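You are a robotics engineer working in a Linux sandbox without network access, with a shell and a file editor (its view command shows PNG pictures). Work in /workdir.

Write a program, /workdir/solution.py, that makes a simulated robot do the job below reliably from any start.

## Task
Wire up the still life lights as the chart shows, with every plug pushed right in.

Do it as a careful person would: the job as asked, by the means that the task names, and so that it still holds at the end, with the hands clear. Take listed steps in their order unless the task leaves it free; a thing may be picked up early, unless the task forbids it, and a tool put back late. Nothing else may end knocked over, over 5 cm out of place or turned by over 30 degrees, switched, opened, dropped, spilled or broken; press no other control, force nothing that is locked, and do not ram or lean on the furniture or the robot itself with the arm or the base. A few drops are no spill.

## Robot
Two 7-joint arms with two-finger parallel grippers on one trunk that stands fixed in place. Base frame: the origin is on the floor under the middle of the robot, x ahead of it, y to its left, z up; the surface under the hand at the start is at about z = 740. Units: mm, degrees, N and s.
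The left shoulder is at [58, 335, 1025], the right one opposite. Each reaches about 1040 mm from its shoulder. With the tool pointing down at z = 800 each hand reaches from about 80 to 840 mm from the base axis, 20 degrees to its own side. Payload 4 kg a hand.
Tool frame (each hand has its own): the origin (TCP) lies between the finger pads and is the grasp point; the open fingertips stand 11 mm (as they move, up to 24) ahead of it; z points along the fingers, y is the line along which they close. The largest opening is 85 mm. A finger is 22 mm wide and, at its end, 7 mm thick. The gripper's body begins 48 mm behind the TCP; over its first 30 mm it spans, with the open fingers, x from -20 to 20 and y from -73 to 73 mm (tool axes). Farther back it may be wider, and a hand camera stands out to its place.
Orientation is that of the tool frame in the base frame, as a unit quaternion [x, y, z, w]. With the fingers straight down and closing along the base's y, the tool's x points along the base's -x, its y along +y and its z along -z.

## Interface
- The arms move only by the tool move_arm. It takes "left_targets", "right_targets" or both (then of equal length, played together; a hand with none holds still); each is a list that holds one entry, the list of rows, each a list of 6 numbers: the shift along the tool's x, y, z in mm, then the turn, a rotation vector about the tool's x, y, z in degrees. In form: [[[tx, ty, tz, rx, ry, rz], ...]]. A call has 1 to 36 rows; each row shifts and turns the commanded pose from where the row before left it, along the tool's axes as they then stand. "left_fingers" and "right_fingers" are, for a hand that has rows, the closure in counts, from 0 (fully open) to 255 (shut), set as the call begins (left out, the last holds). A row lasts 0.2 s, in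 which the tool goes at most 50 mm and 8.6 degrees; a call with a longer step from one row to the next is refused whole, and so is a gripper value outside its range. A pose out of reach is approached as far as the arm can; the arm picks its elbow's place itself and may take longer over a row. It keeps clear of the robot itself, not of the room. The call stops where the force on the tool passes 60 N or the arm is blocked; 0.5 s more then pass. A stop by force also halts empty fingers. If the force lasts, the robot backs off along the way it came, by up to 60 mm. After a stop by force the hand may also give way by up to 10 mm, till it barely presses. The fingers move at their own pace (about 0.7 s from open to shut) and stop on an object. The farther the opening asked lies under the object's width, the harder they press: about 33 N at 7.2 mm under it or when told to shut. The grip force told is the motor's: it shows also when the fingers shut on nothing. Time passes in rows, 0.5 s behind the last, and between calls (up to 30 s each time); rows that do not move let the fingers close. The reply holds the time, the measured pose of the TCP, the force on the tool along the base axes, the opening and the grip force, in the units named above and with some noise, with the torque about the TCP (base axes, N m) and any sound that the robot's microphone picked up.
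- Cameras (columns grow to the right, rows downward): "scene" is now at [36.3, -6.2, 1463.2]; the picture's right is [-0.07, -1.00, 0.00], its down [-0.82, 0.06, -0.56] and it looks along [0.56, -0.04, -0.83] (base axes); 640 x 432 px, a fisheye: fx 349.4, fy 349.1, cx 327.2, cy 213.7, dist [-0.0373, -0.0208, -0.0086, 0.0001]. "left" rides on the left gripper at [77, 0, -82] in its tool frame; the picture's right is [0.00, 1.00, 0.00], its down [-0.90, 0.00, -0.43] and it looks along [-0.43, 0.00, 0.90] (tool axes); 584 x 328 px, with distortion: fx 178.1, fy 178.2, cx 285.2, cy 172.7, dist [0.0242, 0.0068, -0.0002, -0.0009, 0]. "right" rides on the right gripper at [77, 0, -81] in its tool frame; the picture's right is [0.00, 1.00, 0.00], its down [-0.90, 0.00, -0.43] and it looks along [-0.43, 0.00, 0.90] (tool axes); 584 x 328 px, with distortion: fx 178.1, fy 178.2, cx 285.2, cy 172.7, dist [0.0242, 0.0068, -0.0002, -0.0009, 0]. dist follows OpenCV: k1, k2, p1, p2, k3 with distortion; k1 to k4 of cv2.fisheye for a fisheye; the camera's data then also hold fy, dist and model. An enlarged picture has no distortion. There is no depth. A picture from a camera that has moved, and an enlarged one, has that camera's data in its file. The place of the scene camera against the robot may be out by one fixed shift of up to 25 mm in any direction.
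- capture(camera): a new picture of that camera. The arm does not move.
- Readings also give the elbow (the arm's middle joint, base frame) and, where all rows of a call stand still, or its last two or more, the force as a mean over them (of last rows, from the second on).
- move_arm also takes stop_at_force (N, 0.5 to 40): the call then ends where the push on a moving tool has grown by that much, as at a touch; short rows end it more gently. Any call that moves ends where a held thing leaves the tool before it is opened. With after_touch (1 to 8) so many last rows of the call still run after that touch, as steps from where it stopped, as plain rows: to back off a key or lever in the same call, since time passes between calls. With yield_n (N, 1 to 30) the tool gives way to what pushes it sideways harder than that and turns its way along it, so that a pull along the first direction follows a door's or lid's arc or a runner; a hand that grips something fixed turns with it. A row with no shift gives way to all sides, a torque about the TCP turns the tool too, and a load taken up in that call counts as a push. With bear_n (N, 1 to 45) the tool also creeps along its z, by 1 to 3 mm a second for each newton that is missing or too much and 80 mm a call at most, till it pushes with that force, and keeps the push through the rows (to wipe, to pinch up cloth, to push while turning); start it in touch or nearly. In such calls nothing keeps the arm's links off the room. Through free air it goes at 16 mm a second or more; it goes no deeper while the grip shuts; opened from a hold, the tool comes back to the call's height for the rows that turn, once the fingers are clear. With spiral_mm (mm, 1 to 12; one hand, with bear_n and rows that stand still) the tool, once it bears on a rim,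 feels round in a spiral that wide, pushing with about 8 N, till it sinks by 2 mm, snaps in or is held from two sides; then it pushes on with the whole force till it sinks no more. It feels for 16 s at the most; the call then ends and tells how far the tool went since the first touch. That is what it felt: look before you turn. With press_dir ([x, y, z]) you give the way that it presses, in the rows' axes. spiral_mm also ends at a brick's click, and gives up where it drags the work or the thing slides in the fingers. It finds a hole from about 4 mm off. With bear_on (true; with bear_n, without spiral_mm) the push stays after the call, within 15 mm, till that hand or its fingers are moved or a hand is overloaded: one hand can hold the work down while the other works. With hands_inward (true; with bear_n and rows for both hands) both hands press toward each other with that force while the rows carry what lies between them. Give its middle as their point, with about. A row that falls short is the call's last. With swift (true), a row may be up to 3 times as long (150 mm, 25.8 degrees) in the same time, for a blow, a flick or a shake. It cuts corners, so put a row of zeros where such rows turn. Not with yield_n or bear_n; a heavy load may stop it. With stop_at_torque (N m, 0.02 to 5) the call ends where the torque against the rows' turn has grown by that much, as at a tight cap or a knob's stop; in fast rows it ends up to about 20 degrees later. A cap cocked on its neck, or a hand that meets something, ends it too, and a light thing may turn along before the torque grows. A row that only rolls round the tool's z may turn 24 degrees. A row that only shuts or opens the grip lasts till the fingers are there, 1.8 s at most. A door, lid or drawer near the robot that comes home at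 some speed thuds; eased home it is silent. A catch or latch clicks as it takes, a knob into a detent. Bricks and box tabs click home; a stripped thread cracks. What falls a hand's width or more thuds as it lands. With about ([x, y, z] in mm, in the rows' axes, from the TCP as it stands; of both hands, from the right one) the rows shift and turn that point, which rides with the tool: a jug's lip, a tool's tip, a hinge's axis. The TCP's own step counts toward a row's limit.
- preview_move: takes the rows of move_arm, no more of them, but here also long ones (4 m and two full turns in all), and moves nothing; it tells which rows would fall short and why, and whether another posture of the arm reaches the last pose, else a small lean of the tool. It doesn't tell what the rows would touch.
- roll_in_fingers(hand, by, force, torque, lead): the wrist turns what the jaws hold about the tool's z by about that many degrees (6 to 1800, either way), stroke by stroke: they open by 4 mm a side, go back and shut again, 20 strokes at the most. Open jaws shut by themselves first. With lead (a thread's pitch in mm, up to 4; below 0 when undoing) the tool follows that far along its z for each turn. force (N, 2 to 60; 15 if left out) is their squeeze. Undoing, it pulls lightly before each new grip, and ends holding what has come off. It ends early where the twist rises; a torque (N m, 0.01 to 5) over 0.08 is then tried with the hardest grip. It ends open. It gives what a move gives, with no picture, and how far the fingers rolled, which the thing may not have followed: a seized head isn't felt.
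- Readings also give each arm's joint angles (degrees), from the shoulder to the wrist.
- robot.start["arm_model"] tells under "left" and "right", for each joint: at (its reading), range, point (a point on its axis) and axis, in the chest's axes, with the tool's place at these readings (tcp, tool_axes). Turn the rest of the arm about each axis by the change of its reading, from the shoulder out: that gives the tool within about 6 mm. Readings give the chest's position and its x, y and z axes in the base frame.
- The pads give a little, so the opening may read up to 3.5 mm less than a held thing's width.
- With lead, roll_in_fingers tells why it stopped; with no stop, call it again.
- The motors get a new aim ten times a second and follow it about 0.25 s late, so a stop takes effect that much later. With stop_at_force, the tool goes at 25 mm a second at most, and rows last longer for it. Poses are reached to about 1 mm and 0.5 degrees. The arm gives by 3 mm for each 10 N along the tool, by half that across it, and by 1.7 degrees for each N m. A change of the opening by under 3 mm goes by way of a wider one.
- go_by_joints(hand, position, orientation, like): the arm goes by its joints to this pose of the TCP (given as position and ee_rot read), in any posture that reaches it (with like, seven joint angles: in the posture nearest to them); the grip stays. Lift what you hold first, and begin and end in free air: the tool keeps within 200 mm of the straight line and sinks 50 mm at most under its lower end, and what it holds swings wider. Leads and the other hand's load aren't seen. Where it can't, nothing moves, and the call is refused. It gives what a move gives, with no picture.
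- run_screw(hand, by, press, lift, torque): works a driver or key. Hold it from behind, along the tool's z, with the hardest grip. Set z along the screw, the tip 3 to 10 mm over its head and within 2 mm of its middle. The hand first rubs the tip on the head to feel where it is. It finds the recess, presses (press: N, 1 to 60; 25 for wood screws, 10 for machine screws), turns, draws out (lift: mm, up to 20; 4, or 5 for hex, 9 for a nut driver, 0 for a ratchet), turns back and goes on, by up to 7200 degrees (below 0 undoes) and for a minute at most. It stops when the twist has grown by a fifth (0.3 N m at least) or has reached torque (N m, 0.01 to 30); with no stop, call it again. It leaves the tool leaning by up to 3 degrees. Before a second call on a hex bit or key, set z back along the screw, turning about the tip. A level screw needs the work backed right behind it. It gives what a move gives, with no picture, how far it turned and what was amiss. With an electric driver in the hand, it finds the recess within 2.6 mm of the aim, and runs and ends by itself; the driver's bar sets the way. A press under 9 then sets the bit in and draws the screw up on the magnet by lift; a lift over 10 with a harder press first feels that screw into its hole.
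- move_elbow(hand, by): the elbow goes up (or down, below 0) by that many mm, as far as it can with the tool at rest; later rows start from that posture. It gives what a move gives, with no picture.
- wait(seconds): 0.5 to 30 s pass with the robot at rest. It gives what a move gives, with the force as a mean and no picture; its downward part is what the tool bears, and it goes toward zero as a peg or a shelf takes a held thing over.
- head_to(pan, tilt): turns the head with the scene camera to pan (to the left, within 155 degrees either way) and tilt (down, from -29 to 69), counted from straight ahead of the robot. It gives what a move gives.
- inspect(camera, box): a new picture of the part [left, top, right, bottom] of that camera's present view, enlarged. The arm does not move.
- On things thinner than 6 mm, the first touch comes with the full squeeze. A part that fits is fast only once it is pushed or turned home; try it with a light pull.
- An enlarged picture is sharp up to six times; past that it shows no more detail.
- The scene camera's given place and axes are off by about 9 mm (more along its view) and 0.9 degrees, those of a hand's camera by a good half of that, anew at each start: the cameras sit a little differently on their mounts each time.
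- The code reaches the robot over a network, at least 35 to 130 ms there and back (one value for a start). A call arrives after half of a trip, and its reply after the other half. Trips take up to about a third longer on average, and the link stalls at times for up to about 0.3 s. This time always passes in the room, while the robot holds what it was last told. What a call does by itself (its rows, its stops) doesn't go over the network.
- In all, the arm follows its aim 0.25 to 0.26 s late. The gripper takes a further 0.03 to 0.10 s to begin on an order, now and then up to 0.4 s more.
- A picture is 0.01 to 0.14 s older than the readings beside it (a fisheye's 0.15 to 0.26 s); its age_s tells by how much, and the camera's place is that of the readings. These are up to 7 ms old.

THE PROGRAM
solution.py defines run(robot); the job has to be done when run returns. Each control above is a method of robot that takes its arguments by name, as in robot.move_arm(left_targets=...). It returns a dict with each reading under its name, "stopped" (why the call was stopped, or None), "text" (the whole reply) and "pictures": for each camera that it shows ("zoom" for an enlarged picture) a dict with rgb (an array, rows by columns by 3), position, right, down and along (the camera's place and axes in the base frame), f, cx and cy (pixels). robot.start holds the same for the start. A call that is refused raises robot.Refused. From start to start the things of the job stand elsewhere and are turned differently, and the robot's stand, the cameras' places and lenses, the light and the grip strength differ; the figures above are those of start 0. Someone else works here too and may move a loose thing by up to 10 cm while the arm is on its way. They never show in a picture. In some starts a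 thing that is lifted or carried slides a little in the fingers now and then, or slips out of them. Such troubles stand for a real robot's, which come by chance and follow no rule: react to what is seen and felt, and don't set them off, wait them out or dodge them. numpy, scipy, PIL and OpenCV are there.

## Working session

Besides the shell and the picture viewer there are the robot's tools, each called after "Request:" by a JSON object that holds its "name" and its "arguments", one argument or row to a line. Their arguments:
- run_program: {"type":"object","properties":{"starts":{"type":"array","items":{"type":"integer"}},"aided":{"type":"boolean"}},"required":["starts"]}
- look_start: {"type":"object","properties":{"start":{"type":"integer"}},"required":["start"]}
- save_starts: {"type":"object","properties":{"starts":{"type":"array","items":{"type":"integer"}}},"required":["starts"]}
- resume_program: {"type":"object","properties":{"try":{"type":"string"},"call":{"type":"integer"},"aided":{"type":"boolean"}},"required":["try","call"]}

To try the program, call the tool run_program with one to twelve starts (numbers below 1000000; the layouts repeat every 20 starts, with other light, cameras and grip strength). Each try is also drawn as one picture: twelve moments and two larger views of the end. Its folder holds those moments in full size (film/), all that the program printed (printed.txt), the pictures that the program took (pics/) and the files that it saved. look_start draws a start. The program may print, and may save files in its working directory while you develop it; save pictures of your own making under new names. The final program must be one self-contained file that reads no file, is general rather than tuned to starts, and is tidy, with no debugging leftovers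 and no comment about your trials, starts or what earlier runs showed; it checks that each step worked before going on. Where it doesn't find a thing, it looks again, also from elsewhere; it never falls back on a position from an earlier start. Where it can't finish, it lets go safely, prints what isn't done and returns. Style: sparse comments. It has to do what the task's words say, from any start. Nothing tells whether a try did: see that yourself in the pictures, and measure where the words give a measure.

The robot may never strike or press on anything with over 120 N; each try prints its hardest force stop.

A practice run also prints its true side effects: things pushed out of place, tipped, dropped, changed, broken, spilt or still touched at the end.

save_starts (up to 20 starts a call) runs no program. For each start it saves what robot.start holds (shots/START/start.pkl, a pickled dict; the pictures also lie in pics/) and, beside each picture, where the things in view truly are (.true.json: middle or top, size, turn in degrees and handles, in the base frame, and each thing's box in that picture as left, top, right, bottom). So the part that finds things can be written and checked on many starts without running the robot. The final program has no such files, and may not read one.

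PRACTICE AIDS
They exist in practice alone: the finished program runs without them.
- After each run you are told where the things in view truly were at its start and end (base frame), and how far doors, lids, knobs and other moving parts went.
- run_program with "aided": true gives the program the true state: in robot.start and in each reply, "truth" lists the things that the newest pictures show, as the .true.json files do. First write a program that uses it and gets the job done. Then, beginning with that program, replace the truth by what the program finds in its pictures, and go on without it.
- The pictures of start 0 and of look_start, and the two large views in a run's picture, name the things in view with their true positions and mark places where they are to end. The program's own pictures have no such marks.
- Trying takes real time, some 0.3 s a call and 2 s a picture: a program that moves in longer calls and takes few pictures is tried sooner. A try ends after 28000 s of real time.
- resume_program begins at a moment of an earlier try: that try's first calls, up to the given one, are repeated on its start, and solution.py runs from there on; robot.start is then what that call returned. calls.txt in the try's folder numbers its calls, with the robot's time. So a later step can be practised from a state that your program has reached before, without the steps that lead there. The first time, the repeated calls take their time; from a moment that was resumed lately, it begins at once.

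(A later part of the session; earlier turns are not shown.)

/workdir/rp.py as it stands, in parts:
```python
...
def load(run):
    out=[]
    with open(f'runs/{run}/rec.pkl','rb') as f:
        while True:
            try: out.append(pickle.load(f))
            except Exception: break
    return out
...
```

Request:
{"name": "run_program", "arguments": {
  "starts": [240,241,242,243,244,245,246,247,248,249]
}}

```text
start 240: the program ran to its end; ended at 692 s after 409 calls; force stops 0; side effects: none; picture: runs/033_start240/film.png
truly, at the start (base frame, mm): green lead middle [513.0, 130.0, 742.0]; green plug middle [584.0, 214.0, 746.0], turned -54.0 degrees; green plug middle [613.0, 173.0, 746.0], turned -48.0 degrees; white lead middle [497.0, 35.0, 744.0]; white plug middle [609.0, 33.0, 746.0], turned -100.0 degrees; white plug middle [595.0, -14.0, 746.0], turned -106.0 degrees; black lead middle [488.0, -139.0, 742.0]; black plug middle [570.0, -65.0, 746.0], turned -61.0 degrees; black plug middle [594.0, -109.0, 746.0], turned -61.0 degrees; yellow lead middle [425.0, -266.0, 740.0]; yellow plug middle [528.0, -230.0, 746.0], turned -84.0 degrees; yellow plug middle [533.0, -278.0, 746.0], turned -84.0 degrees; red spotlight middle [732.0, 306.0, 807.0], turned -89.0 degrees; battery pack middle [735.0, 190.0, 782.0], turned -90.0 degrees; blue spotlight middle [750.0, -185.0, 807.0], turned -90.0 degrees; lamp dimmer middle [726.0, -3.0, 777.0], turned -96.0 degrees
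truly, at the end (base frame, mm): green lead middle [569.0, -155.0, 755.0]; green plug middle [663.0, -23.0, 780.0], turned -94.0 degrees; green plug middle [672.0, -290.0, 780.0], turned -91.0 degrees; white lead middle [562.0, -156.0, 772.0]; white plug middle [672.0, -179.0, 780.0], turned 90.0 degrees; white plug middle [658.0, -73.0, 780.0], turned -95.0 degrees; black lead middle [564.0, 136.0, 759.0]; black plug middle [671.0, 77.0, 780.0], turned 85.0 degrees; black plug middle [672.0, 191.0, 780.0], turned 90.0 degrees; yellow lead middle [572.0, 188.0, 774.0]; yellow plug middle [667.0, 27.0, 780.0], turned -95.0 degrees; yellow plug middle [657.0, 312.0, 780.0], turned 92.0 degrees
8 of 8 plugs are in.

start 241: the program ran to its end; ended at 707 s after 417 calls; force stops 0; side effects: none; picture: runs/033_start241/film.png
truly, at the start (base frame, mm): green lead middle [415.0, 307.0, 742.0]; green plug middle [513.0, 358.0, 746.0], turned -75.0 degrees; green plug middle [525.0, 310.0, 746.0], turned -75.0 degrees; white lead middle [435.0, 129.0, 742.0]; white plug middle [531.0, 181.0, 746.0], turned -74.0 degrees; white plug middle [545.0, 133.0, 746.0], turned -74.0 degrees; black lead middle [455.0, -105.0, 742.0]; black plug middle [559.0, -72.0, 746.0], turned -85.0 degrees; black plug middle [564.0, -122.0, 746.0], turned -84.0 degrees; yellow lead middle [386.0, -188.0, 741.0]; yellow plug middle [489.0, -135.0, 746.0], turned -71.0 degrees; yellow plug middle [494.0, -189.0, 746.0], turned -78.0 degrees; battery pack middle [672.0, 230.0, 782.0], turned -99.0 degrees; red spotlight middle [695.0, 348.0, 807.0], turned -90.0 degrees; blue spotlight middle [698.0, -119.0, 807.0], turned -88.0 degrees; lamp dimmer middle [685.0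, 50.0, 777.0], turned -90.0 degrees
truly, at the end (base frame, mm): green lead middle [520.0, -97.0, 758.0]; green plug middle [623.0, 25.0, 780.0], turned -89.0 degrees; green plug middle [620.0, -227.0, 780.0], turned -93.0 degrees; white lead middle [516.0, -73.0, 754.0]; white plug middle [622.0, -25.0, 779.0], turned -90.0 degrees; white plug middle [620.0, -117.0, 780.0], turned -88.0 degrees; black lead middle [528.0, 234.0, 777.0]; black plug middle [623.0, 125.0, 780.0], turned -90.0 degrees; black plug middle [610.0, 240.0, 780.0], turned 81.0 degrees; yellow lead middle [526.0, 224.0, 755.0]; yellow plug middle [620.0, 356.0, 780.0], turned -91.0 degrees; yellow plug middle [623.0, 75.0, 780.0], turned -90.0 degrees
Looking again: stopped in row 11 (left hand): the held thing left the tool.
8 of 8 plugs are in.

start 242: the program ran to its end; ended at 684 s after 408 calls; force stops 0; side effects: none; picture: runs/033_start242/film.png
truly, at the start (base frame, mm): green lead middle [430.0, 170.0, 742.0]; green plug middle [526.0, 223.0, 746.0], turned -75.0 degrees; green plug middle [540.0, 174.0, 746.0], turned -75.0 degrees; white lead middle [437.0, 3.0, 744.0]; white plug middle [548.0, -3.0, 746.0], turned -109.0 degrees; white plug middle [532.0, -50.0, 747.0], turned -108.0 degrees; black lead middle [452.0, -83.0, 742.0]; black plug middle [560.0, -104.0, 746.0], turned -114.0 degrees; black plug middle [539.0, -150.0, 746.0], turned -114.0 degrees; yellow lead middle [409.0, -251.0, 742.0]; yellow plug middle [519.0, -252.0, 746.0], turned -104.0 degrees; yellow plug middle [507.0, -301.0, 746.0], turned -104.0 degrees; battery pack middle [685.0, 140.0, 782.0], turned -90.0 degrees; red spotlight middle [683.0, 251.0, 807.0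], turned -88.0 degrees; lamp dimmer middle [677.0, -59.0, 777.0], turned -95.0 degrees; blue spotlight middle [700.0, -235.0, 807.0], turned -90.0 degrees
truly, at the end (base frame, mm): green lead middle [521.0, -212.0, 754.0]; green plug middle [622.0, -86.0, 779.0], turned -89.0 degrees; green plug middle [622.0, -340.0, 780.0], turned -91.0 degrees; white lead middle [521.0, -217.0, 776.0]; white plug middle [622.0, -229.0, 780.0], turned 90.0 degrees; white plug middle [622.0, -136.0, 780.0], turned -90.0 degrees; black lead middle [513.0, 79.0, 757.0]; black plug middle [622.0, 140.0, 780.0], turned -90.0 degrees; black plug middle [622.0, 15.0, 780.0], turned -91.0 degrees; yellow lead middle [527.0, 125.0, 770.0]; yellow plug middle [622.0, -35.0, 780.0], turned -91.0 degrees; yellow plug middle [608.0, 256.0, 780.0], turned 92.0 degrees
8 of 8 plugs are in.

start 243: the program ran to its end; ended at 723 s after 437 calls; force stops 0; side effects: none; picture: runs/033_start243/film.png
truly, at the start (base frame, mm): green lead middle [381.0, 323.0, 742.0]; green plug middle [473.0, 382.0, 746.0], turned -71.0 degrees; green plug middle [490.0, 335.0, 746.0], turned -71.0 degrees; white lead middle [372.0, 125.0, 742.0]; white plug middle [480.0, 105.0, 746.0], turned -113.0 degrees; white plug middle [460.0, 59.0, 746.0], turned -113.0 degrees; black lead middle [362.0, -89.0, 743.0]; black plug middle [464.0, -43.0, 746.0], turned -78.0 degrees; black plug middle [473.0, -96.0, 746.0], turned -79.0 degrees; yellow lead middle [365.0, -211.0, 743.0]; yellow plug middle [473.0, -192.0, 746.0], turned -95.0 degrees; yellow plug middle [472.0, -246.0, 746.0], turned -95.0 degrees; battery pack middle [585.0, 240.0, 782.0], turned -90.0 degrees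; red spotlight middle [591.0, 359.0, 807.0], turned -88.0 degrees; lamp dimmer middle [585.0, 50.0, 777.0], turned -90.0 degrees; blue spotlight middle [600.0, -127.0, 807.0], turned -89.0 degrees
truly, at the end (base frame, mm): green lead middle [423.0, -107.0, 758.0]; green plug middle [522.0, 25.0, 780.0], turned -89.0 degrees; green plug middle [522.0, -240.0, 780.0], turned -90.0 degrees; white lead middle [415.0, -72.0, 755.0]; white plug middle [523.0, -25.0, 780.0], turned -90.0 degrees; white plug middle [523.0, -122.0, 780.0], turned -90.0 degrees; black lead middle [414.0, 182.0, 755.0]; black plug middle [522.0, 240.0, 780.0], turned -90.0 degrees; black plug middle [522.0, 125.0, 779.0], turned -90.0 degrees; yellow lead middle [424.0, 218.0, 758.0]; yellow plug middle [516.0, 365.0, 779.0], turned -89.0 degrees; yellow plug middle [522.0, 75.0, 780.0], turned -90.0 degrees
8 of 8 plugs are in.

start 244: the program ran to its end; ended at 782 s after 456 calls; force stops 0; side effects: none; picture: runs/033_start244/film.png
truly, at the start (base frame, mm): green lead middle [440.0, 275.0, 742.0]; green plug middle [548.0, 252.0, 746.0], turned -115.0 degrees; green plug middle [526.0, 207.0, 746.0], turned -115.0 degrees; white lead middle [447.0, 45.0, 743.0]; white plug middle [521.0, 126.0, 746.0], turned -55.0 degrees; white plug middle [550.0, 85.0, 746.0], turned -56.0 degrees; black lead middle [460.0, -75.0, 743.0]; black plug middle [568.0, -100.0, 746.0], turned -117.0 degrees; black plug middle [546.0, -144.0, 746.0], turned -116.0 degrees; yellow lead middle [433.0, -184.0, 744.0]; yellow plug middle [539.0, -214.0, 746.0], turned -118.0 degrees; yellow plug middle [517.0, -257.0, 746.0], turned -118.0 degrees; blue spotlight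 middle [700.0, -184.0, 807.0], turned -90.0 degrees; cream spotlight middle [696.0, -289.0, 807.0], turned -90.0 degrees; lamp dimmer middle [677.0, 2.0, 777.0], turned -88.0 degrees; battery pack middle [676.0, 179.0, 782.0], turned -89.0 degrees
truly, at the end (base frame, mm): green lead middle [527.0, -176.0, 767.0]; green plug middle [618.0, -288.0, 779.0], turned 89.0 degrees; green plug middle [623.0, -24.0, 780.0], turned -90.0 degrees; white lead middle [514.0, -127.0, 756.0]; white plug middle [623.0, -74.0, 780.0], turned -90.0 degrees; white plug middle [622.0, -180.0, 780.0], turned -90.0 degrees; black lead middle [511.0, 124.0, 755.0]; black plug middle [613.0, 178.0, 780.0], turned -89.0 degrees; black plug middle [622.0, 75.0, 780.0], turned -89.0 degrees; yellow lead middle [526.0, 168.0, 759.0]; yellow plug middle [622.0, 310.0, 780.0], turned -90.0 degrees; yellow plug middle [622.0, 26.0, 779.0], turned -91.0 degrees
Looking again: the black plug did not snap into IN.
8 of 8 plugs are in.

start 245: the program ran to its end; ended at 687 s after 402 calls; force stops 0; side effects: none; picture: runs/033_start245/film.png
truly, at the start (base frame, mm): green lead middle [361.0, 335.0, 742.0]; green plug middle [471.0, 328.0, 746.0], turned -106.0 degrees; green plug middle [457.0, 280.0, 746.0], turned -106.0 degrees; white lead middle [340.0, 85.0, 742.0]; white plug middle [450.0, 87.0, 746.0], turned -102.0 degrees; white plug middle [439.0, 39.0, 746.0], turned -102.0 degrees; black lead middle [322.0, -93.0, 742.0]; black plug middle [410.0, -26.0, 746.0], turned -66.0 degrees; black plug middle [430.0, -72.0, 746.0], turned -66.0 degrees; yellow lead middle [306.0, -243.0, 742.0]; yellow plug middle [400.0, -187.0, 746.0], turned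 -73.0 degrees; yellow plug middle [415.0, -234.0, 746.0], turned -73.0 degrees; battery pack middle [567.0, 236.0, 782.0], turned -96.0 degrees; red spotlight middle [596.0, 353.0, 807.0], turned -90.0 degrees; blue spotlight middle [599.0, -127.0, 807.0], turned -91.0 degrees; lamp dimmer middle [572.0, 51.0, 777.0], turned -84.0 degrees
truly, at the end (base frame, mm): green lead middle [430.0, -126.0, 768.0]; green plug middle [522.0, -239.0, 780.0], turned 89.0 degrees; green plug middle [523.0, 29.0, 780.0], turned -90.0 degrees; white lead middle [414.0, -75.0, 756.0]; white plug middle [523.0, -21.0, 780.0], turned -90.0 degrees; white plug middle [521.0, -122.0, 780.0], turned -89.0 degrees; black lead middle [405.0, 186.0, 757.0]; black plug middle [504.0, 243.0, 780.0], turned -97.0 degrees; black plug middle [522.0, 129.0, 780.0], turned -89.0 degrees; yellow lead middle [431.0, 237.0, 771.0]; yellow plug middle [522.0, 79.0, 780.0], turned -89.0 degrees; yellow plug middle [522.0, 360.0, 780.0], turned 91.0 degrees
8 of 8 plugs are in.

start 246: the program ran to its end; ended at 694 s after 412 calls; force stops 0; side effects: none; picture: runs/033_start246/film.png
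truly, at the start (base frame, mm): green lead middle [464.0, 260.0, 742.0]; green plug middle [556.0, 320.0, 746.0], turned -70.0 degrees; green plug middle [573.0, 273.0, 746.0], turned -70.0 degrees; white lead middle [480.0, 98.0, 742.0]; white plug middle [587.0, 123.0, 746.0], turned -90.0 degrees; white plug middle [587.0, 73.0, 746.0], turned -90.0 degrees; black lead middle [498.0, -102.0, 743.0]; black plug middle [582.0, -29.0, 746.0], turned -64.0 degrees; black plug middle [604.0, -74.0, 746.0], turned -63.0 degrees; yellow lead middle [488.0, -224.0, 743.0]; yellow plug middle [599.0, -218.0, 746.0], turned -98.0 degrees; yellow plug middle [589.0, -267.0, 746.0], turned -101.0 degrees; cream spotlight middle [749.0, -240.0, 807.0], turned -90.0 degrees; blue spotlight middle [749.0, -128.0, 807.0], turned -87.0 degrees; battery pack middle [719.0, 231.0, 782.0], turned -84.0 degrees; lamp dimmer middle [735.0, 50.0, 777.0], turned -90.0 degrees
truly, at the end (base frame, mm): green lead middle [572.0, -106.0, 758.0]; green plug middle [673.0, 25.0, 780.0], turned -89.0 degrees; green plug middle [672.0, -240.0, 780.0], turned -90.0 degrees; white lead middle [565.0, -77.0, 756.0]; white plug middle [673.0, -25.0, 780.0], turned -90.0 degrees; white plug middle [671.0, -126.0, 780.0], turned -88.0 degrees; black lead middle [559.0, 184.0, 779.0]; black plug middle [673.0, 125.0, 780.0], turned -90.0 degrees; black plug middle [656.0, 224.0, 780.0], turned 96.0 degrees; yellow lead middle [585.0, 237.0, 778.0]; yellow plug middle [673.0, 75.0, 780.0], turned -90.0 degrees; yellow plug middle [672.0, 361.0, 780.0], turned 90.0 degrees
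8 of 8 plugs are in.

start 247: the program ran to its end; ended at 752 s after 450 calls; force stops 0; side effects: none; picture: runs/033_start247/film.png
truly, at the start (base frame, mm): green lead middle [430.0, 265.0, 742.0]; green plug middle [525.0, 321.0, 746.0], turned -73.0 degrees; green plug middle [540.0, 273.0, 746.0], turned -73.0 degrees; white lead middle [375.0, 76.0, 744.0]; white plug middle [471.0, 130.0, 746.0], turned -74.0 degrees; white plug middle [484.0, 82.0, 746.0], turned -74.0 degrees; black lead middle [356.0, -47.0, 743.0]; black plug middle [464.0, -33.0, 746.0], turned -97.0 degrees; black plug middle [462.0, -84.0, 747.0], turned -99.0 degrees; yellow lead middle [375.0, -129.0, 743.0]; yellow plug middle [477.0, -173.0, 746.0], turned -125.0 degrees; yellow plug middle [447.0, -214.0, 746.0], turned -127.0 degrees; blue spotlight middle [649.0, -183.0, 807.0], turned -89.0 degrees; cream spotlight middle [649.0, -290.0, 807.0], turned -90.0 degrees; battery pack middle [617.0, 181.0, 782.0], turned -83.0 degrees; lamp dimmer middle [629.0, -1.0, 777.0], turned -91.0 degrees
truly, at the end (base frame, mm): green lead middle [468.0, -153.0, 762.0]; green plug middle [573.0, -26.0, 780.0], turned -89.0 degrees; green plug middle [572.0, -288.0, 780.0], turned -91.0 degrees; white lead middle [477.0, -164.0, 773.0]; white plug middle [571.0, -180.0, 780.0], turned 91.0 degrees; white plug middle [573.0, -76.0, 780.0], turned -90.0 degrees; black lead middle [479.0, 113.0, 758.0]; black plug middle [572.0, 74.0, 780.0], turned -90.0 degrees; black plug middle [554.0, 173.0, 780.0], turned -83.0 degrees; yellow lead middle [475.0, 165.0, 759.0]; yellow plug middle [570.0, 308.0, 780.0], turned -88.0 degrees; yellow plug middle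 [573.0, 24.0, 780.0], turned -90.0 degrees
8 of 8 plugs are in.

start 248: the program ran to its end; ended at 730 s after 444 calls; force stops 0; side effects: none; picture: runs/033_start248/film.png
truly, at the start (base frame, mm): green lead middle [247.0, 162.0, 732.0]; green plug middle [339.0, 211.0, 746.0], turned -69.0 degrees; green plug middle [365.0, 159.0, 746.0], turned -88.0 degrees; white lead middle [357.0, 123.0, 742.0]; white plug middle [468.0, 108.0, 746.0], turned -110.0 degrees; white plug middle [450.0, 62.0, 746.0], turned -115.0 degrees; black lead middle [308.0, -87.0, 742.0]; black plug middle [418.0, -91.0, 746.0], turned -105.0 degrees; black plug middle [405.0, -139.0, 746.0], turned -105.0 degrees; yellow lead middle [361.0, -251.0, 742.0]; yellow plug middle [468.0, -223.0, 746.0], turned -89.0 degrees; yellow plug middle [469.0, -273.0, 746.0], turned -89.0 degrees; battery pack middle [566.0, 135.0, 782.0], turned -87.0 degrees; blue spotlight middle [600.0, -234.0, 807.0], turned -90.0 degrees; cream spotlight middle [599.0, -340.0, 807.0], turned -90.0 degrees; red spotlight middle [596.0, 253.0, 807.0], turned -90.0 degrees
truly, at the end (base frame, mm): green lead middle [421.0, -200.0, 758.0]; green plug middle [515.0, -67.0, 780.0], turned -92.0 degrees; green plug middle [523.0, -339.0, 780.0], turned -91.0 degrees; white lead middle [410.0, -177.0, 755.0]; white plug middle [512.0, -116.0, 780.0], turned -93.0 degrees; white plug middle [522.0, -229.0, 780.0], turned -91.0 degrees; black lead middle [405.0, 77.0, 756.0]; black plug middle [503.0, 132.0, 780.0], turned -87.0 degrees; black plug middle [520.0, 33.0, 780.0], turned -92.0 degrees; yellow lead middle [422.0, 123.0, 761.0]; yellow plug middle [522.0, 261.0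, 780.0], turned -90.0 degrees; yellow plug middle [518.0, -16.0, 780.0], turned -93.0 degrees
8 of 8 plugs are in.

start 249: the program ran to its end; ended at 778 s after 449 calls; force stops 0; side effects: none; picture: runs/033_start249/film.png
truly, at the start (base frame, mm): green lead middle [436.0, 103.0, 742.0]; green plug middle [535.0, 150.0, 746.0], turned -77.0 degrees; green plug middle [546.0, 101.0, 746.0], turned -77.0 degrees; white lead middle [382.0, 21.0, 744.0]; white plug middle [477.0, 88.0, 746.0], turned -72.0 degrees; white plug middle [485.0, 29.0, 746.0], turned -68.0 degrees; black lead middle [399.0, -120.0, 744.0]; black plug middle [509.0, -145.0, 746.0], turned -110.0 degrees; black plug middle [483.0, -188.0, 746.0], turned -118.0 degrees; yellow lead middle [292.0, -276.0, 731.0]; yellow plug middle [393.0, -236.0, 746.0], turned -82.0 degrees; yellow plug middle [400.0, -283.0, 747.0], turned -81.0 degrees; battery pack middle [635.0, 140.0, 782.0], turned -90.0 degrees; red spotlight middle [644.0, 259.0, 807.0], turned -85.0 degrees; cream spotlight middle [649.0, -340.0, 807.0], turned -90.0 degrees; blue spotlight middle [650.0, -234.0, 807.0], turned -90.0 degrees
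truly, at the end (base frame, mm): green lead middle [464.0, -206.0, 757.0]; green plug middle [562.0, -77.0, 780.0], turned -94.0 degrees; green plug middle [572.0, -339.0, 780.0], turned -91.0 degrees; white lead middle [469.0, -210.0, 772.0]; white plug middle [572.0, -230.0, 780.0], turned 91.0 degrees; white plug middle [558.0, -127.0, 780.0], turned -95.0 degrees; black lead middle [462.0, 85.0, 757.0]; black plug middle [572.0, 141.0, 780.0], turned -91.0 degrees; black plug middle [570.0, 23.0, 780.0], turned -94.0 degrees; yellow lead middle [480.0, 136.0, 770.0]; yellow plug middle [566.0, -27.0, 780.0], turned -95.0 degrees; yellow plug middle [570.0, 260.0, 780.0], turned 95.0 degrees
8 of 8 plugs are in.
```

Request:
{"name": "run_program", "arguments": {
  "starts": [250,251,252,253,254,255,256,257,258,259]
}}

```text
start 250: the program ran to its end; ended at 881 s after 554 calls; force stops 0; side effects: none; picture: runs/034_start250/film.png
truly, at the start (base frame, mm): green lead middle [341.0, 118.0, 742.0]; green plug middle [425.0, 185.0, 746.0], turned -64.0 degrees; green plug middle [448.0, 141.0, 746.0], turned -65.0 degrees; white lead middle [355.0, -29.0, 743.0]; white plug middle [462.0, -6.0, 746.0], turned -90.0 degrees; white plug middle [463.0, -57.0, 746.0], turned -90.0 degrees; black lead middle [366.0, -236.0, 743.0]; black plug middle [454.0, -170.0, 746.0], turned -64.0 degrees; black plug middle [475.0, -214.0, 746.0], turned -63.0 degrees; yellow lead middle [327.0, -328.0, 742.0]; yellow plug middle [429.0, -291.0, 747.0], turned -86.0 degrees; yellow plug middle [437.0, -340.0, 746.0], turned -83.0 degrees; cream spotlight middle [599.0, -340.0, 807.0], turned -90.0 degrees; blue spotlight middle [600.0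, -234.0, 807.0], turned -90.0 degrees; battery pack middle [560.0, 133.0, 782.0], turned -90.0 degrees; red spotlight middle [589.0, 255.0, 807.0], turned -95.0 degrees
truly, at the end (base frame, mm): green lead middle [422.0, -206.0, 759.0]; green plug middle [522.0, -78.0, 780.0], turned -89.0 degrees; green plug middle [522.0, -339.0, 780.0], turned -91.0 degrees; white lead middle [415.0, -178.0, 758.0]; white plug middle [522.0, -230.0, 780.0], turned 91.0 degrees; white plug middle [522.0, -128.0, 779.0], turned 90.0 degrees; black lead middle [409.0, 89.0, 766.0]; black plug middle [522.0, 22.0, 779.0], turned -89.0 degrees; black plug middle [497.0, 133.0, 780.0], turned 90.0 degrees; yellow lead middle [425.0, 116.0, 773.0]; yellow plug middle [515.0, 269.0, 780.0], turned -94.0 degrees; yellow plug middle [522.0, -28.0, 780.0], turned -90.0 degrees
Looking again: the 3 socket is not in front of the plug.
Looking again: the 1 socket is not in front of the plug.
Looking again: the 1 socket is not in front of the plug.
8 of 8 plugs are in.

start 251: the program ran to its end; ended at 697 s after 418 calls; force stops 0; side effects: none; picture: runs/034_start251/film.png
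truly, at the start (base frame, mm): green lead middle [314.0, 202.0, 739.0]; green plug middle [420.0, 175.0, 746.0], turned -117.0 degrees; green plug middle [398.0, 132.0, 746.0], turned -117.0 degrees; white lead middle [371.0, -115.0, 744.0]; white plug middle [443.0, -36.0, 746.0], turned -57.0 degrees; white plug middle [482.0, -80.0, 746.0], turned -61.0 degrees; black lead middle [400.0, -216.0, 742.0]; black plug middle [510.0, -216.0, 746.0], turned -103.0 degrees; black plug middle [498.0, -265.0, 746.0], turned -103.0 degrees; yellow lead middle [315.0, -319.0, 737.0]; yellow plug middle [424.0, -309.0, 746.0], turned -94.0 degrees; yellow plug middle [420.0, -353.0, 746.0], turned -99.0 degrees; battery pack middle [626.0, 88.0, 782.0], turned -85.0 degrees; red spotlight middle [637.0, 215.0, 807.0], turned -86.0 degrees; blue spotlight middle [650.0, -284.0, 807.0], turned -90.0 degrees; cream spotlight middle [649.0, -390.0, 807.0], turned -90.0 degrees
truly, at the end (base frame, mm): green lead middle [473.0, -256.0, 758.0]; green plug middle [573.0, -125.0, 780.0], turned -89.0 degrees; green plug middle [573.0, -390.0, 780.0], turned -90.0 degrees; white lead middle [465.0, -229.0, 755.0]; white plug middle [573.0, -175.0, 780.0], turned -90.0 degrees; white plug middle [572.0, -282.0, 780.0], turned -89.0 degrees; black lead middle [459.0, 24.0, 755.0]; black plug middle [563.0, 82.0, 780.0], turned -85.0 degrees; black plug middle [573.0, -25.0, 780.0], turned -90.0 degrees; yellow lead middle [472.0, 67.0, 760.0]; yellow plug middle [562.0, 217.0, 780.0], turned -85.0 degrees; yellow plug middle [573.0, -75.0, 780.0], turned -91.0 degrees
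8 of 8 plugs are in.

start 252: the program ran to its end; ended at 712 s after 419 calls; force stops 0; side effects: none; picture: runs/034_start252/film.png
truly, at the start (base frame, mm): green lead middle [509.0, 416.0, 742.0]; green plug middle [608.0, 369.0, 746.0], turned -128.0 degrees; green plug middle [577.0, 330.0, 746.0], turned -128.0 degrees; white lead middle [521.0, 199.0, 742.0]; white plug middle [630.0, 185.0, 746.0], turned -110.0 degrees; white plug middle [612.0, 138.0, 746.0], turned -110.0 degrees; black lead middle [480.0, 23.0, 742.0]; black plug middle [585.0, 59.0, 746.0], turned -84.0 degrees; black plug middle [590.0, 10.0, 746.0], turned -84.0 degrees; yellow lead middle [531.0, -201.0, 742.0]; yellow plug middle [641.0, -202.0, 746.0], turned -104.0 degrees; yellow plug middle [629.0, -250.0, 746.0], turned -104.0 degrees; battery pack middle [722.0, 237.0, 782.0], turned -87.0 degrees; red spotlight middle [743.0, 365.0, 807.0], turned -87.0 degrees; lamp dimmer middle [735.0, 50.0, 777.0], turned -90.0 degrees; blue spotlight middle [750.0, -135.0, 807.0], turned -90.0 degrees
truly, at the end (base frame, mm): green lead middle [579.0, -128.0, 768.0]; green plug middle [671.0, -241.0, 780.0], turned 88.0 degrees; green plug middle [673.0, 25.0, 780.0], turned -90.0 degrees; white lead middle [588.0, -97.0, 764.0]; white plug middle [672.0, -130.0, 780.0], turned -90.0 degrees; white plug middle [673.0, -25.0, 780.0], turned -90.0 degrees; black lead middle [557.0, 172.0, 757.0]; black plug middle [659.0, 233.0, 780.0], turned -86.0 degrees; black plug middle [672.0, 125.0, 780.0], turned -90.0 degrees; yellow lead middle [582.0, 237.0, 771.0]; yellow plug middle [673.0, 75.0, 780.0], turned -90.0 degrees; yellow plug middle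 [670.0, 368.0, 780.0], turned 93.0 degrees
8 of 8 plugs are in.

start 253: the program ran to its end; ended at 759 s after 442 calls; force stops 0; side effects: none; picture: runs/034_start253/film.png
truly, at the start (base frame, mm): green lead middle [341.0, 220.0, 742.0]; green plug middle [447.0, 253.0, 746.0], turned -86.0 degrees; green plug middle [450.0, 203.0, 746.0], turned -87.0 degrees; white lead middle [318.0, 162.0, 744.0]; white plug middle [427.0, 146.0, 747.0], turned -111.0 degrees; white plug middle [409.0, 99.0, 746.0], turned -109.0 degrees; black lead middle [348.0, 2.0, 742.0]; black plug middle [454.0, -28.0, 746.0], turned -119.0 degrees; black plug middle [430.0, -72.0, 746.0], turned -119.0 degrees; yellow lead middle [322.0, -178.0, 742.0]; yellow plug middle [432.0, -180.0, 746.0], turned -104.0 degrees; yellow plug middle [420.0, -228.0, 746.0], turned -104.0 degrees; blue spotlight middle [600.0, -134.0, 807.0], turned -90.0 degrees; cream spotlight middle [599.0, -240.0, 807.0], turned -90.0 degrees; lamp dimmer middle [585.0, 50.0, 777.0], turned -90.0 degrees; red spotlight middle [589.0, 345.0, 807.0], turned -89.0 degrees
truly, at the end (base frame, mm): green lead middle [422.0, -105.0, 758.0]; green plug middle [523.0, 25.0, 780.0], turned -89.0 degrees; green plug middle [522.0, -239.0, 780.0], turned -91.0 degrees; white lead middle [415.0, -76.0, 756.0]; white plug middle [523.0, -25.0, 780.0], turned -90.0 degrees; white plug middle [522.0, -130.0, 780.0], turned -90.0 degrees; black lead middle [428.0, 196.0, 765.0]; black plug middle [522.0, 126.0, 780.0], turned -90.0 degrees; black plug middle [502.0, 221.0, 780.0], turned -89.0 degrees; yellow lead middle [429.0, 232.0, 770.0]; yellow plug middle [523.0, 76.0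, 780.0], turned -90.0 degrees; yellow plug middle [516.0, 351.0, 780.0], turned 91.0 degrees
8 of 8 plugs are in.

start 254: the program ran to its end; ended at 735 s after 418 calls; force stops 0; side effects: none; picture: runs/034_start254/film.png
truly, at the start (base frame, mm): green lead middle [517.0, 116.0, 744.0]; green plug middle [624.0, 144.0, 746.0], turned -89.0 degrees; green plug middle [625.0, 94.0, 746.0], turned -89.0 degrees; white lead middle [461.0, -3.0, 743.0]; white plug middle [570.0, 8.0, 747.0], turned -99.0 degrees; white plug middle [564.0, -42.0, 746.0], turned -97.0 degrees; black lead middle [503.0, -95.0, 744.0]; black plug middle [623.0, -103.0, 746.0], turned -105.0 degrees; black plug middle [611.0, -151.0, 746.0], turned -105.0 degrees; yellow lead middle [404.0, -195.0, 735.0]; yellow plug middle [512.0, -184.0, 746.0], turned -98.0 degrees; yellow plug middle [506.0, -232.0, 746.0], turned -97.0 degrees; blue spotlight middle [750.0, -234.0, 807.0], turned -90.0 degrees; cream spotlight middle [749.0, -340.0, 807.0], turned -90.0 degrees; battery pack middle [719.0, 126.0, 782.0], turned -88.0 degrees; lamp dimmer middle [720.0, -53.0, 777.0], turned -86.0 degrees
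truly, at the end (base frame, mm): green lead middle [580.0, -227.0, 775.0]; green plug middle [672.0, -339.0, 780.0], turned 89.0 degrees; green plug middle [671.0, -74.0, 780.0], turned -90.0 degrees; white lead middle [565.0, -199.0, 773.0]; white plug middle [672.0, -230.0, 780.0], turned 91.0 degrees; white plug middle [671.0, -123.0, 780.0], turned -91.0 degrees; black lead middle [547.0, 66.0, 758.0]; black plug middle [656.0, 124.0, 780.0], turned -88.0 degrees; black plug middle [672.0, 26.0, 780.0], turned -89.0 degrees; yellow lead middle [582.0, 137.0, 770.0]; yellow plug middle [672.0, -23.0, 780.0], turned -91.0 degrees; yellow plug middle [672.0, 261.0, 780.0], turned 90.0 degrees
8 of 8 plugs are in.

start 255: the program ran to its end; ended at 720 s after 436 calls; force stops 0; side effects: none; picture: runs/034_start255/film.png
truly, at the start (base frame, mm): green lead middle [309.0, 279.0, 742.0]; green plug middle [407.0, 328.0, 746.0], turned -77.0 degrees; green plug middle [419.0, 279.0, 746.0], turned -77.0 degrees; white lead middle [315.0, 27.0, 742.0]; white plug middle [422.0, 52.0, 746.0], turned -91.0 degrees; white plug middle [423.0, 1.0, 746.0], turned -90.0 degrees; black lead middle [310.0, -48.0, 744.0]; black plug middle [414.0, -103.0, 746.0], turned -131.0 degrees; black plug middle [370.0, -129.0, 746.0], turned -123.0 degrees; yellow lead middle [315.0, -300.0, 742.0]; yellow plug middle [391.0, -221.0, 746.0], turned -58.0 degrees; yellow plug middle [418.0, -263.0, 746.0], turned -58.0 degrees; battery pack middle [516.0, 188.0, 782.0], turned -90.0 degrees; red spotlight middle [546.0, 303.0, 807.0], turned -90.0 degrees; blue spotlight middle [550.0, -185.0, 807.0], turned -90.0 degrees; lamp dimmer middle [521.0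, -4.0, 777.0], turned -93.0 degrees
truly, at the end (base frame, mm): green lead middle [371.0, -160.0, 757.0]; green plug middle [472.0, -33.0, 779.0], turned -89.0 degrees; green plug middle [472.0, -288.0, 780.0], turned -92.0 degrees; white lead middle [365.0, -131.0, 755.0]; white plug middle [472.0, -82.0, 779.0], turned -90.0 degrees; white plug middle [472.0, -181.0, 780.0], turned -89.0 degrees; black lead middle [356.0, 123.0, 754.0]; black plug middle [453.0, 188.0, 780.0], turned -90.0 degrees; black plug middle [473.0, 68.0, 780.0], turned -90.0 degrees; yellow lead middle [378.0, 164.0, 761.0]; yellow plug middle [472.0, 309.0, 780.0], turned -89.0 degrees; yellow plug middle [473.0, 18.0, 780.0], turned -90.0 degrees
8 of 8 plugs are in.

start 256: the program ran to its end; ended at 695 s after 428 calls; force stops 0; side effects: none; picture: runs/034_start256/film.png
truly, at the start (base frame, mm): green lead middle [368.0, 341.0, 739.0]; green plug middle [476.0, 320.0, 746.0], turned -113.0 degrees; green plug middle [456.0, 276.0, 746.0], turned -113.0 degrees; white lead middle [413.0, 159.0, 742.0]; white plug middle [522.0, 173.0, 746.0], turned -96.0 degrees; white plug middle [517.0, 124.0, 747.0], turned -93.0 degrees; black lead middle [458.0, 71.0, 743.0]; black plug middle [568.0, 65.0, 746.0], turned -105.0 degrees; black plug middle [554.0, 17.0, 746.0], turned -106.0 degrees; yellow lead middle [473.0, -290.0, 742.0]; yellow plug middle [540.0, -203.0, 746.0], turned -51.0 degrees; yellow plug middle [572.0, -242.0, 746.0], turned -51.0 degrees; blue spotlight middle [698.0, -114.0, 807.0], turned -94.0 degrees; battery pack middle [675.0, 230.0, 782.0], turned -82.0 degrees; cream spotlight middle [699.0, -239.0, 807.0],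 turned -90.0 degrees; red spotlight middle [696.0, 353.0, 807.0], turned -90.0 degrees
truly, at the end (base frame, mm): green lead middle [529.0, -127.0, 768.0]; green plug middle [622.0, -238.0, 780.0], turned 89.0 degrees; green plug middle [623.0, 26.0, 780.0], turned -90.0 degrees; white lead middle [514.0, -59.0, 758.0]; white plug middle [623.0, -24.0, 780.0], turned -90.0 degrees; white plug middle [620.0, -103.0, 780.0], turned -94.0 degrees; black lead middle [511.0, 165.0, 755.0]; black plug middle [612.0, 222.0, 780.0], turned -82.0 degrees; black plug middle [622.0, 126.0, 780.0], turned -90.0 degrees; yellow lead middle [526.0, 216.0, 761.0]; yellow plug middle [622.0, 76.0, 779.0], turned 90.0 degrees; yellow plug middle [622.0, 360.0, 780.0], turned 91.0 degrees
8 of 8 plugs are in.

start 257: the program ran to its end; ended at 703 s after 404 calls; force stops 0; side effects: none; picture: runs/034_start257/film.png
truly, at the start (base frame, mm): green lead middle [511.0, 239.0, 744.0]; green plug middle [586.0, 317.0, 747.0], turned -59.0 degrees; green plug middle [616.0, 275.0, 746.0], turned -57.0 degrees; white lead middle [498.0, 240.0, 744.0]; white plug middle [601.0, 199.0, 747.0], turned -125.0 degrees; white plug middle [571.0, 156.0, 747.0], turned -128.0 degrees; black lead middle [474.0, 15.0, 742.0]; black plug middle [582.0, 34.0, 746.0], turned -93.0 degrees; black plug middle [580.0, -16.0, 746.0], turned -93.0 degrees; yellow lead middle [502.0, -273.0, 742.0]; yellow plug middle [596.0, -215.0, 746.0], turned -72.0 degrees; yellow plug middle [611.0, -263.0, 746.0], turned -72.0 degrees; battery pack middle [732.0, 233.0, 782.0], turned -89.0 degrees; red spotlight middle [746.0, 353.0, 807.0], turned -90.0 degrees; blue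 spotlight middle [750.0, -134.0, 807.0], turned -90.0 degrees
truly, at the end (base frame, mm): green lead middle [580.0, -128.0, 774.0]; green plug middle [672.0, 26.0, 779.0], turned 90.0 degrees; green plug middle [672.0, -239.0, 780.0], turned -91.0 degrees; white lead middle [565.0, -94.0, 773.0]; white plug middle [672.0, -129.0, 780.0], turned 90.0 degrees; white plug middle [672.0, -24.0, 780.0], turned -91.0 degrees; black lead middle [562.0, 176.0, 757.0]; black plug middle [669.0, 231.0, 780.0], turned -88.0 degrees; black plug middle [672.0, 126.0, 780.0], turned -90.0 degrees; yellow lead middle [583.0, 239.0, 772.0]; yellow plug middle [672.0, 361.0, 780.0], turned -91.0 degrees; yellow plug middle [673.0, 76.0, 780.0], turned 89.0 degrees
8 of 8 plugs are in.

start 258: the program ran to its end; ended at 821 s after 492 calls; force stops 0; side effects: none; picture: runs/034_start258/film.png
truly, at the start (base frame, mm): green lead middle [423.0, 219.0, 742.0]; green plug middle [525.0, 177.0, 746.0], turned -126.0 degrees; green plug middle [496.0, 137.0, 746.0], turned -126.0 degrees; white lead middle [423.0, -59.0, 744.0]; white plug middle [528.0, -22.0, 746.0], turned -82.0 degrees; white plug middle [534.0, -74.0, 747.0], turned -87.0 degrees; black lead middle [440.0, -152.0, 744.0]; black plug middle [549.0, -108.0, 746.0], turned -83.0 degrees; black plug middle [543.0, -166.0, 746.0], turned -81.0 degrees; yellow lead middle [448.0, -293.0, 743.0]; yellow plug middle [539.0, -251.0, 746.0], turned -79.0 degrees; yellow plug middle [565.0, -290.0, 746.0], turned -78.0 degrees; battery pack middle [663.0, 84.0, 782.0], turned -93.0 degrees; red spotlight middle [682.0, 201.0, 807.0], turned -91.0 degrees; lamp dimmer middle [672.0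, -99.0, 777.0], turned -88.0 degrees; blue spotlight middle [696.0, -266.0, 807.0], turned -88.0 degrees
truly, at the end (base frame, mm): green lead middle [526.0, -271.0, 792.0]; green plug middle [622.0, -391.0, 780.0], turned 90.0 degrees; green plug middle [622.0, -124.0, 780.0], turned -89.0 degrees; white lead middle [529.0, -253.0, 780.0]; white plug middle [618.0, -264.0, 780.0], turned 91.0 degrees; white plug middle [622.0, -174.0, 780.0], turned -89.0 degrees; black lead middle [504.0, 30.0, 754.0]; black plug middle [600.0, 88.0, 780.0], turned -93.0 degrees; black plug middle [622.0, -24.0, 780.0], turned -89.0 degrees; yellow lead middle [519.0, 66.0, 759.0]; yellow plug middle [608.0, 209.0, 780.0], turned -91.0 degrees; yellow plug middle [622.0, -74.0, 780.0], turned -90.0 degrees
Looking again: the black plug did not snap into IN.
8 of 8 plugs are in.

start 259: the program ran to its end; ended at 878 s after 506 calls; force stops 0; side effects: none; picture: runs/034_start259/film.png
truly, at the start (base frame, mm): green lead middle [373.0, 122.0, 742.0]; green plug middle [482.0, 103.0, 746.0], turned -113.0 degrees; green plug middle [462.0, 57.0, 746.0], turned -113.0 degrees; white lead middle [364.0, -113.0, 743.0]; white plug middle [458.0, -55.0, 746.0], turned -72.0 degrees; white plug middle [473.0, -103.0, 746.0], turned -72.0 degrees; black lead middle [346.0, -204.0, 743.0]; black plug middle [457.0, -196.0, 747.0], turned -96.0 degrees; black plug middle [447.0, -243.0, 746.0], turned -98.0 degrees; yellow lead middle [281.0, -379.0, 741.0]; yellow plug middle [375.0, -321.0, 746.0], turned -71.0 degrees; yellow plug middle [391.0, -368.0, 746.0], turned -71.0 degrees; cream spotlight middle [598.0, -380.0, 807.0], turned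 -87.0 degrees; battery pack middle [585.0, 90.0, 782.0], turned -90.0 degrees; blue spotlight middle [597.0, -271.0, 807.0], turned -94.0 degrees; red spotlight middle [596.0, 203.0, 807.0], turned -90.0 degrees
truly, at the end (base frame, mm): green lead middle [420.0, -255.0, 755.0]; green plug middle [522.0, -120.0, 780.0], turned -88.0 degrees; green plug middle [521.0, -382.0, 780.0], turned -89.0 degrees; white lead middle [425.0, -253.0, 776.0]; white plug middle [520.0, -260.0, 780.0], turned 86.0 degrees; white plug middle [522.0, -170.0, 780.0], turned -90.0 degrees; black lead middle [440.0, 57.0, 764.0]; black plug middle [522.0, -19.0, 780.0], turned -90.0 degrees; black plug middle [522.0, 90.0, 780.0], turned -90.0 degrees; yellow lead middle [432.0, 90.0, 770.0]; yellow plug middle [522.0, 210.0, 780.0], turned -89.0 degrees; yellow plug middle [522.0, -69.0, 780.0], turned 90.0 degrees
Looking again: the black plug did not snap into IN.
Looking again: the black plug did not snap into IN.
8 of 8 plugs are in.
```

```bash
cd /workdir && cat > t29.py <<'E'
# close views (hand zoom with the highest focal length near socket height) of a final run
import json,glob,sys,cv2,numpy as np
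d=f'runs/{sys.argv[1]}/pics/'; ims=[]
for j in sorted(glob.glob(d+'*_zoom.json')):
    p=json.load(open(j))
    if p['position'][2]<905 and p['position'][2]>840 and p['f']>500:
        im=cv2.imread(j[:-4]+'png'); im=cv2.resize(im,(400,225),interpolation=cv2.INTER_AREA)
        cv2.putText(im,j.split('/')[-1][:3],(4,16),0,.55,(0,255,255),2); ims.append(im)
ims=ims[:20]
while len(ims)%4: ims.append(ims[0]*0)
cv2.imwrite('tmp/a.png',np.vstack([np.hstack(ims[i:i+4]) for i in range(0,len(ims),4)]))
E
python t29.py 034_start250
```

```text
(no output)
```

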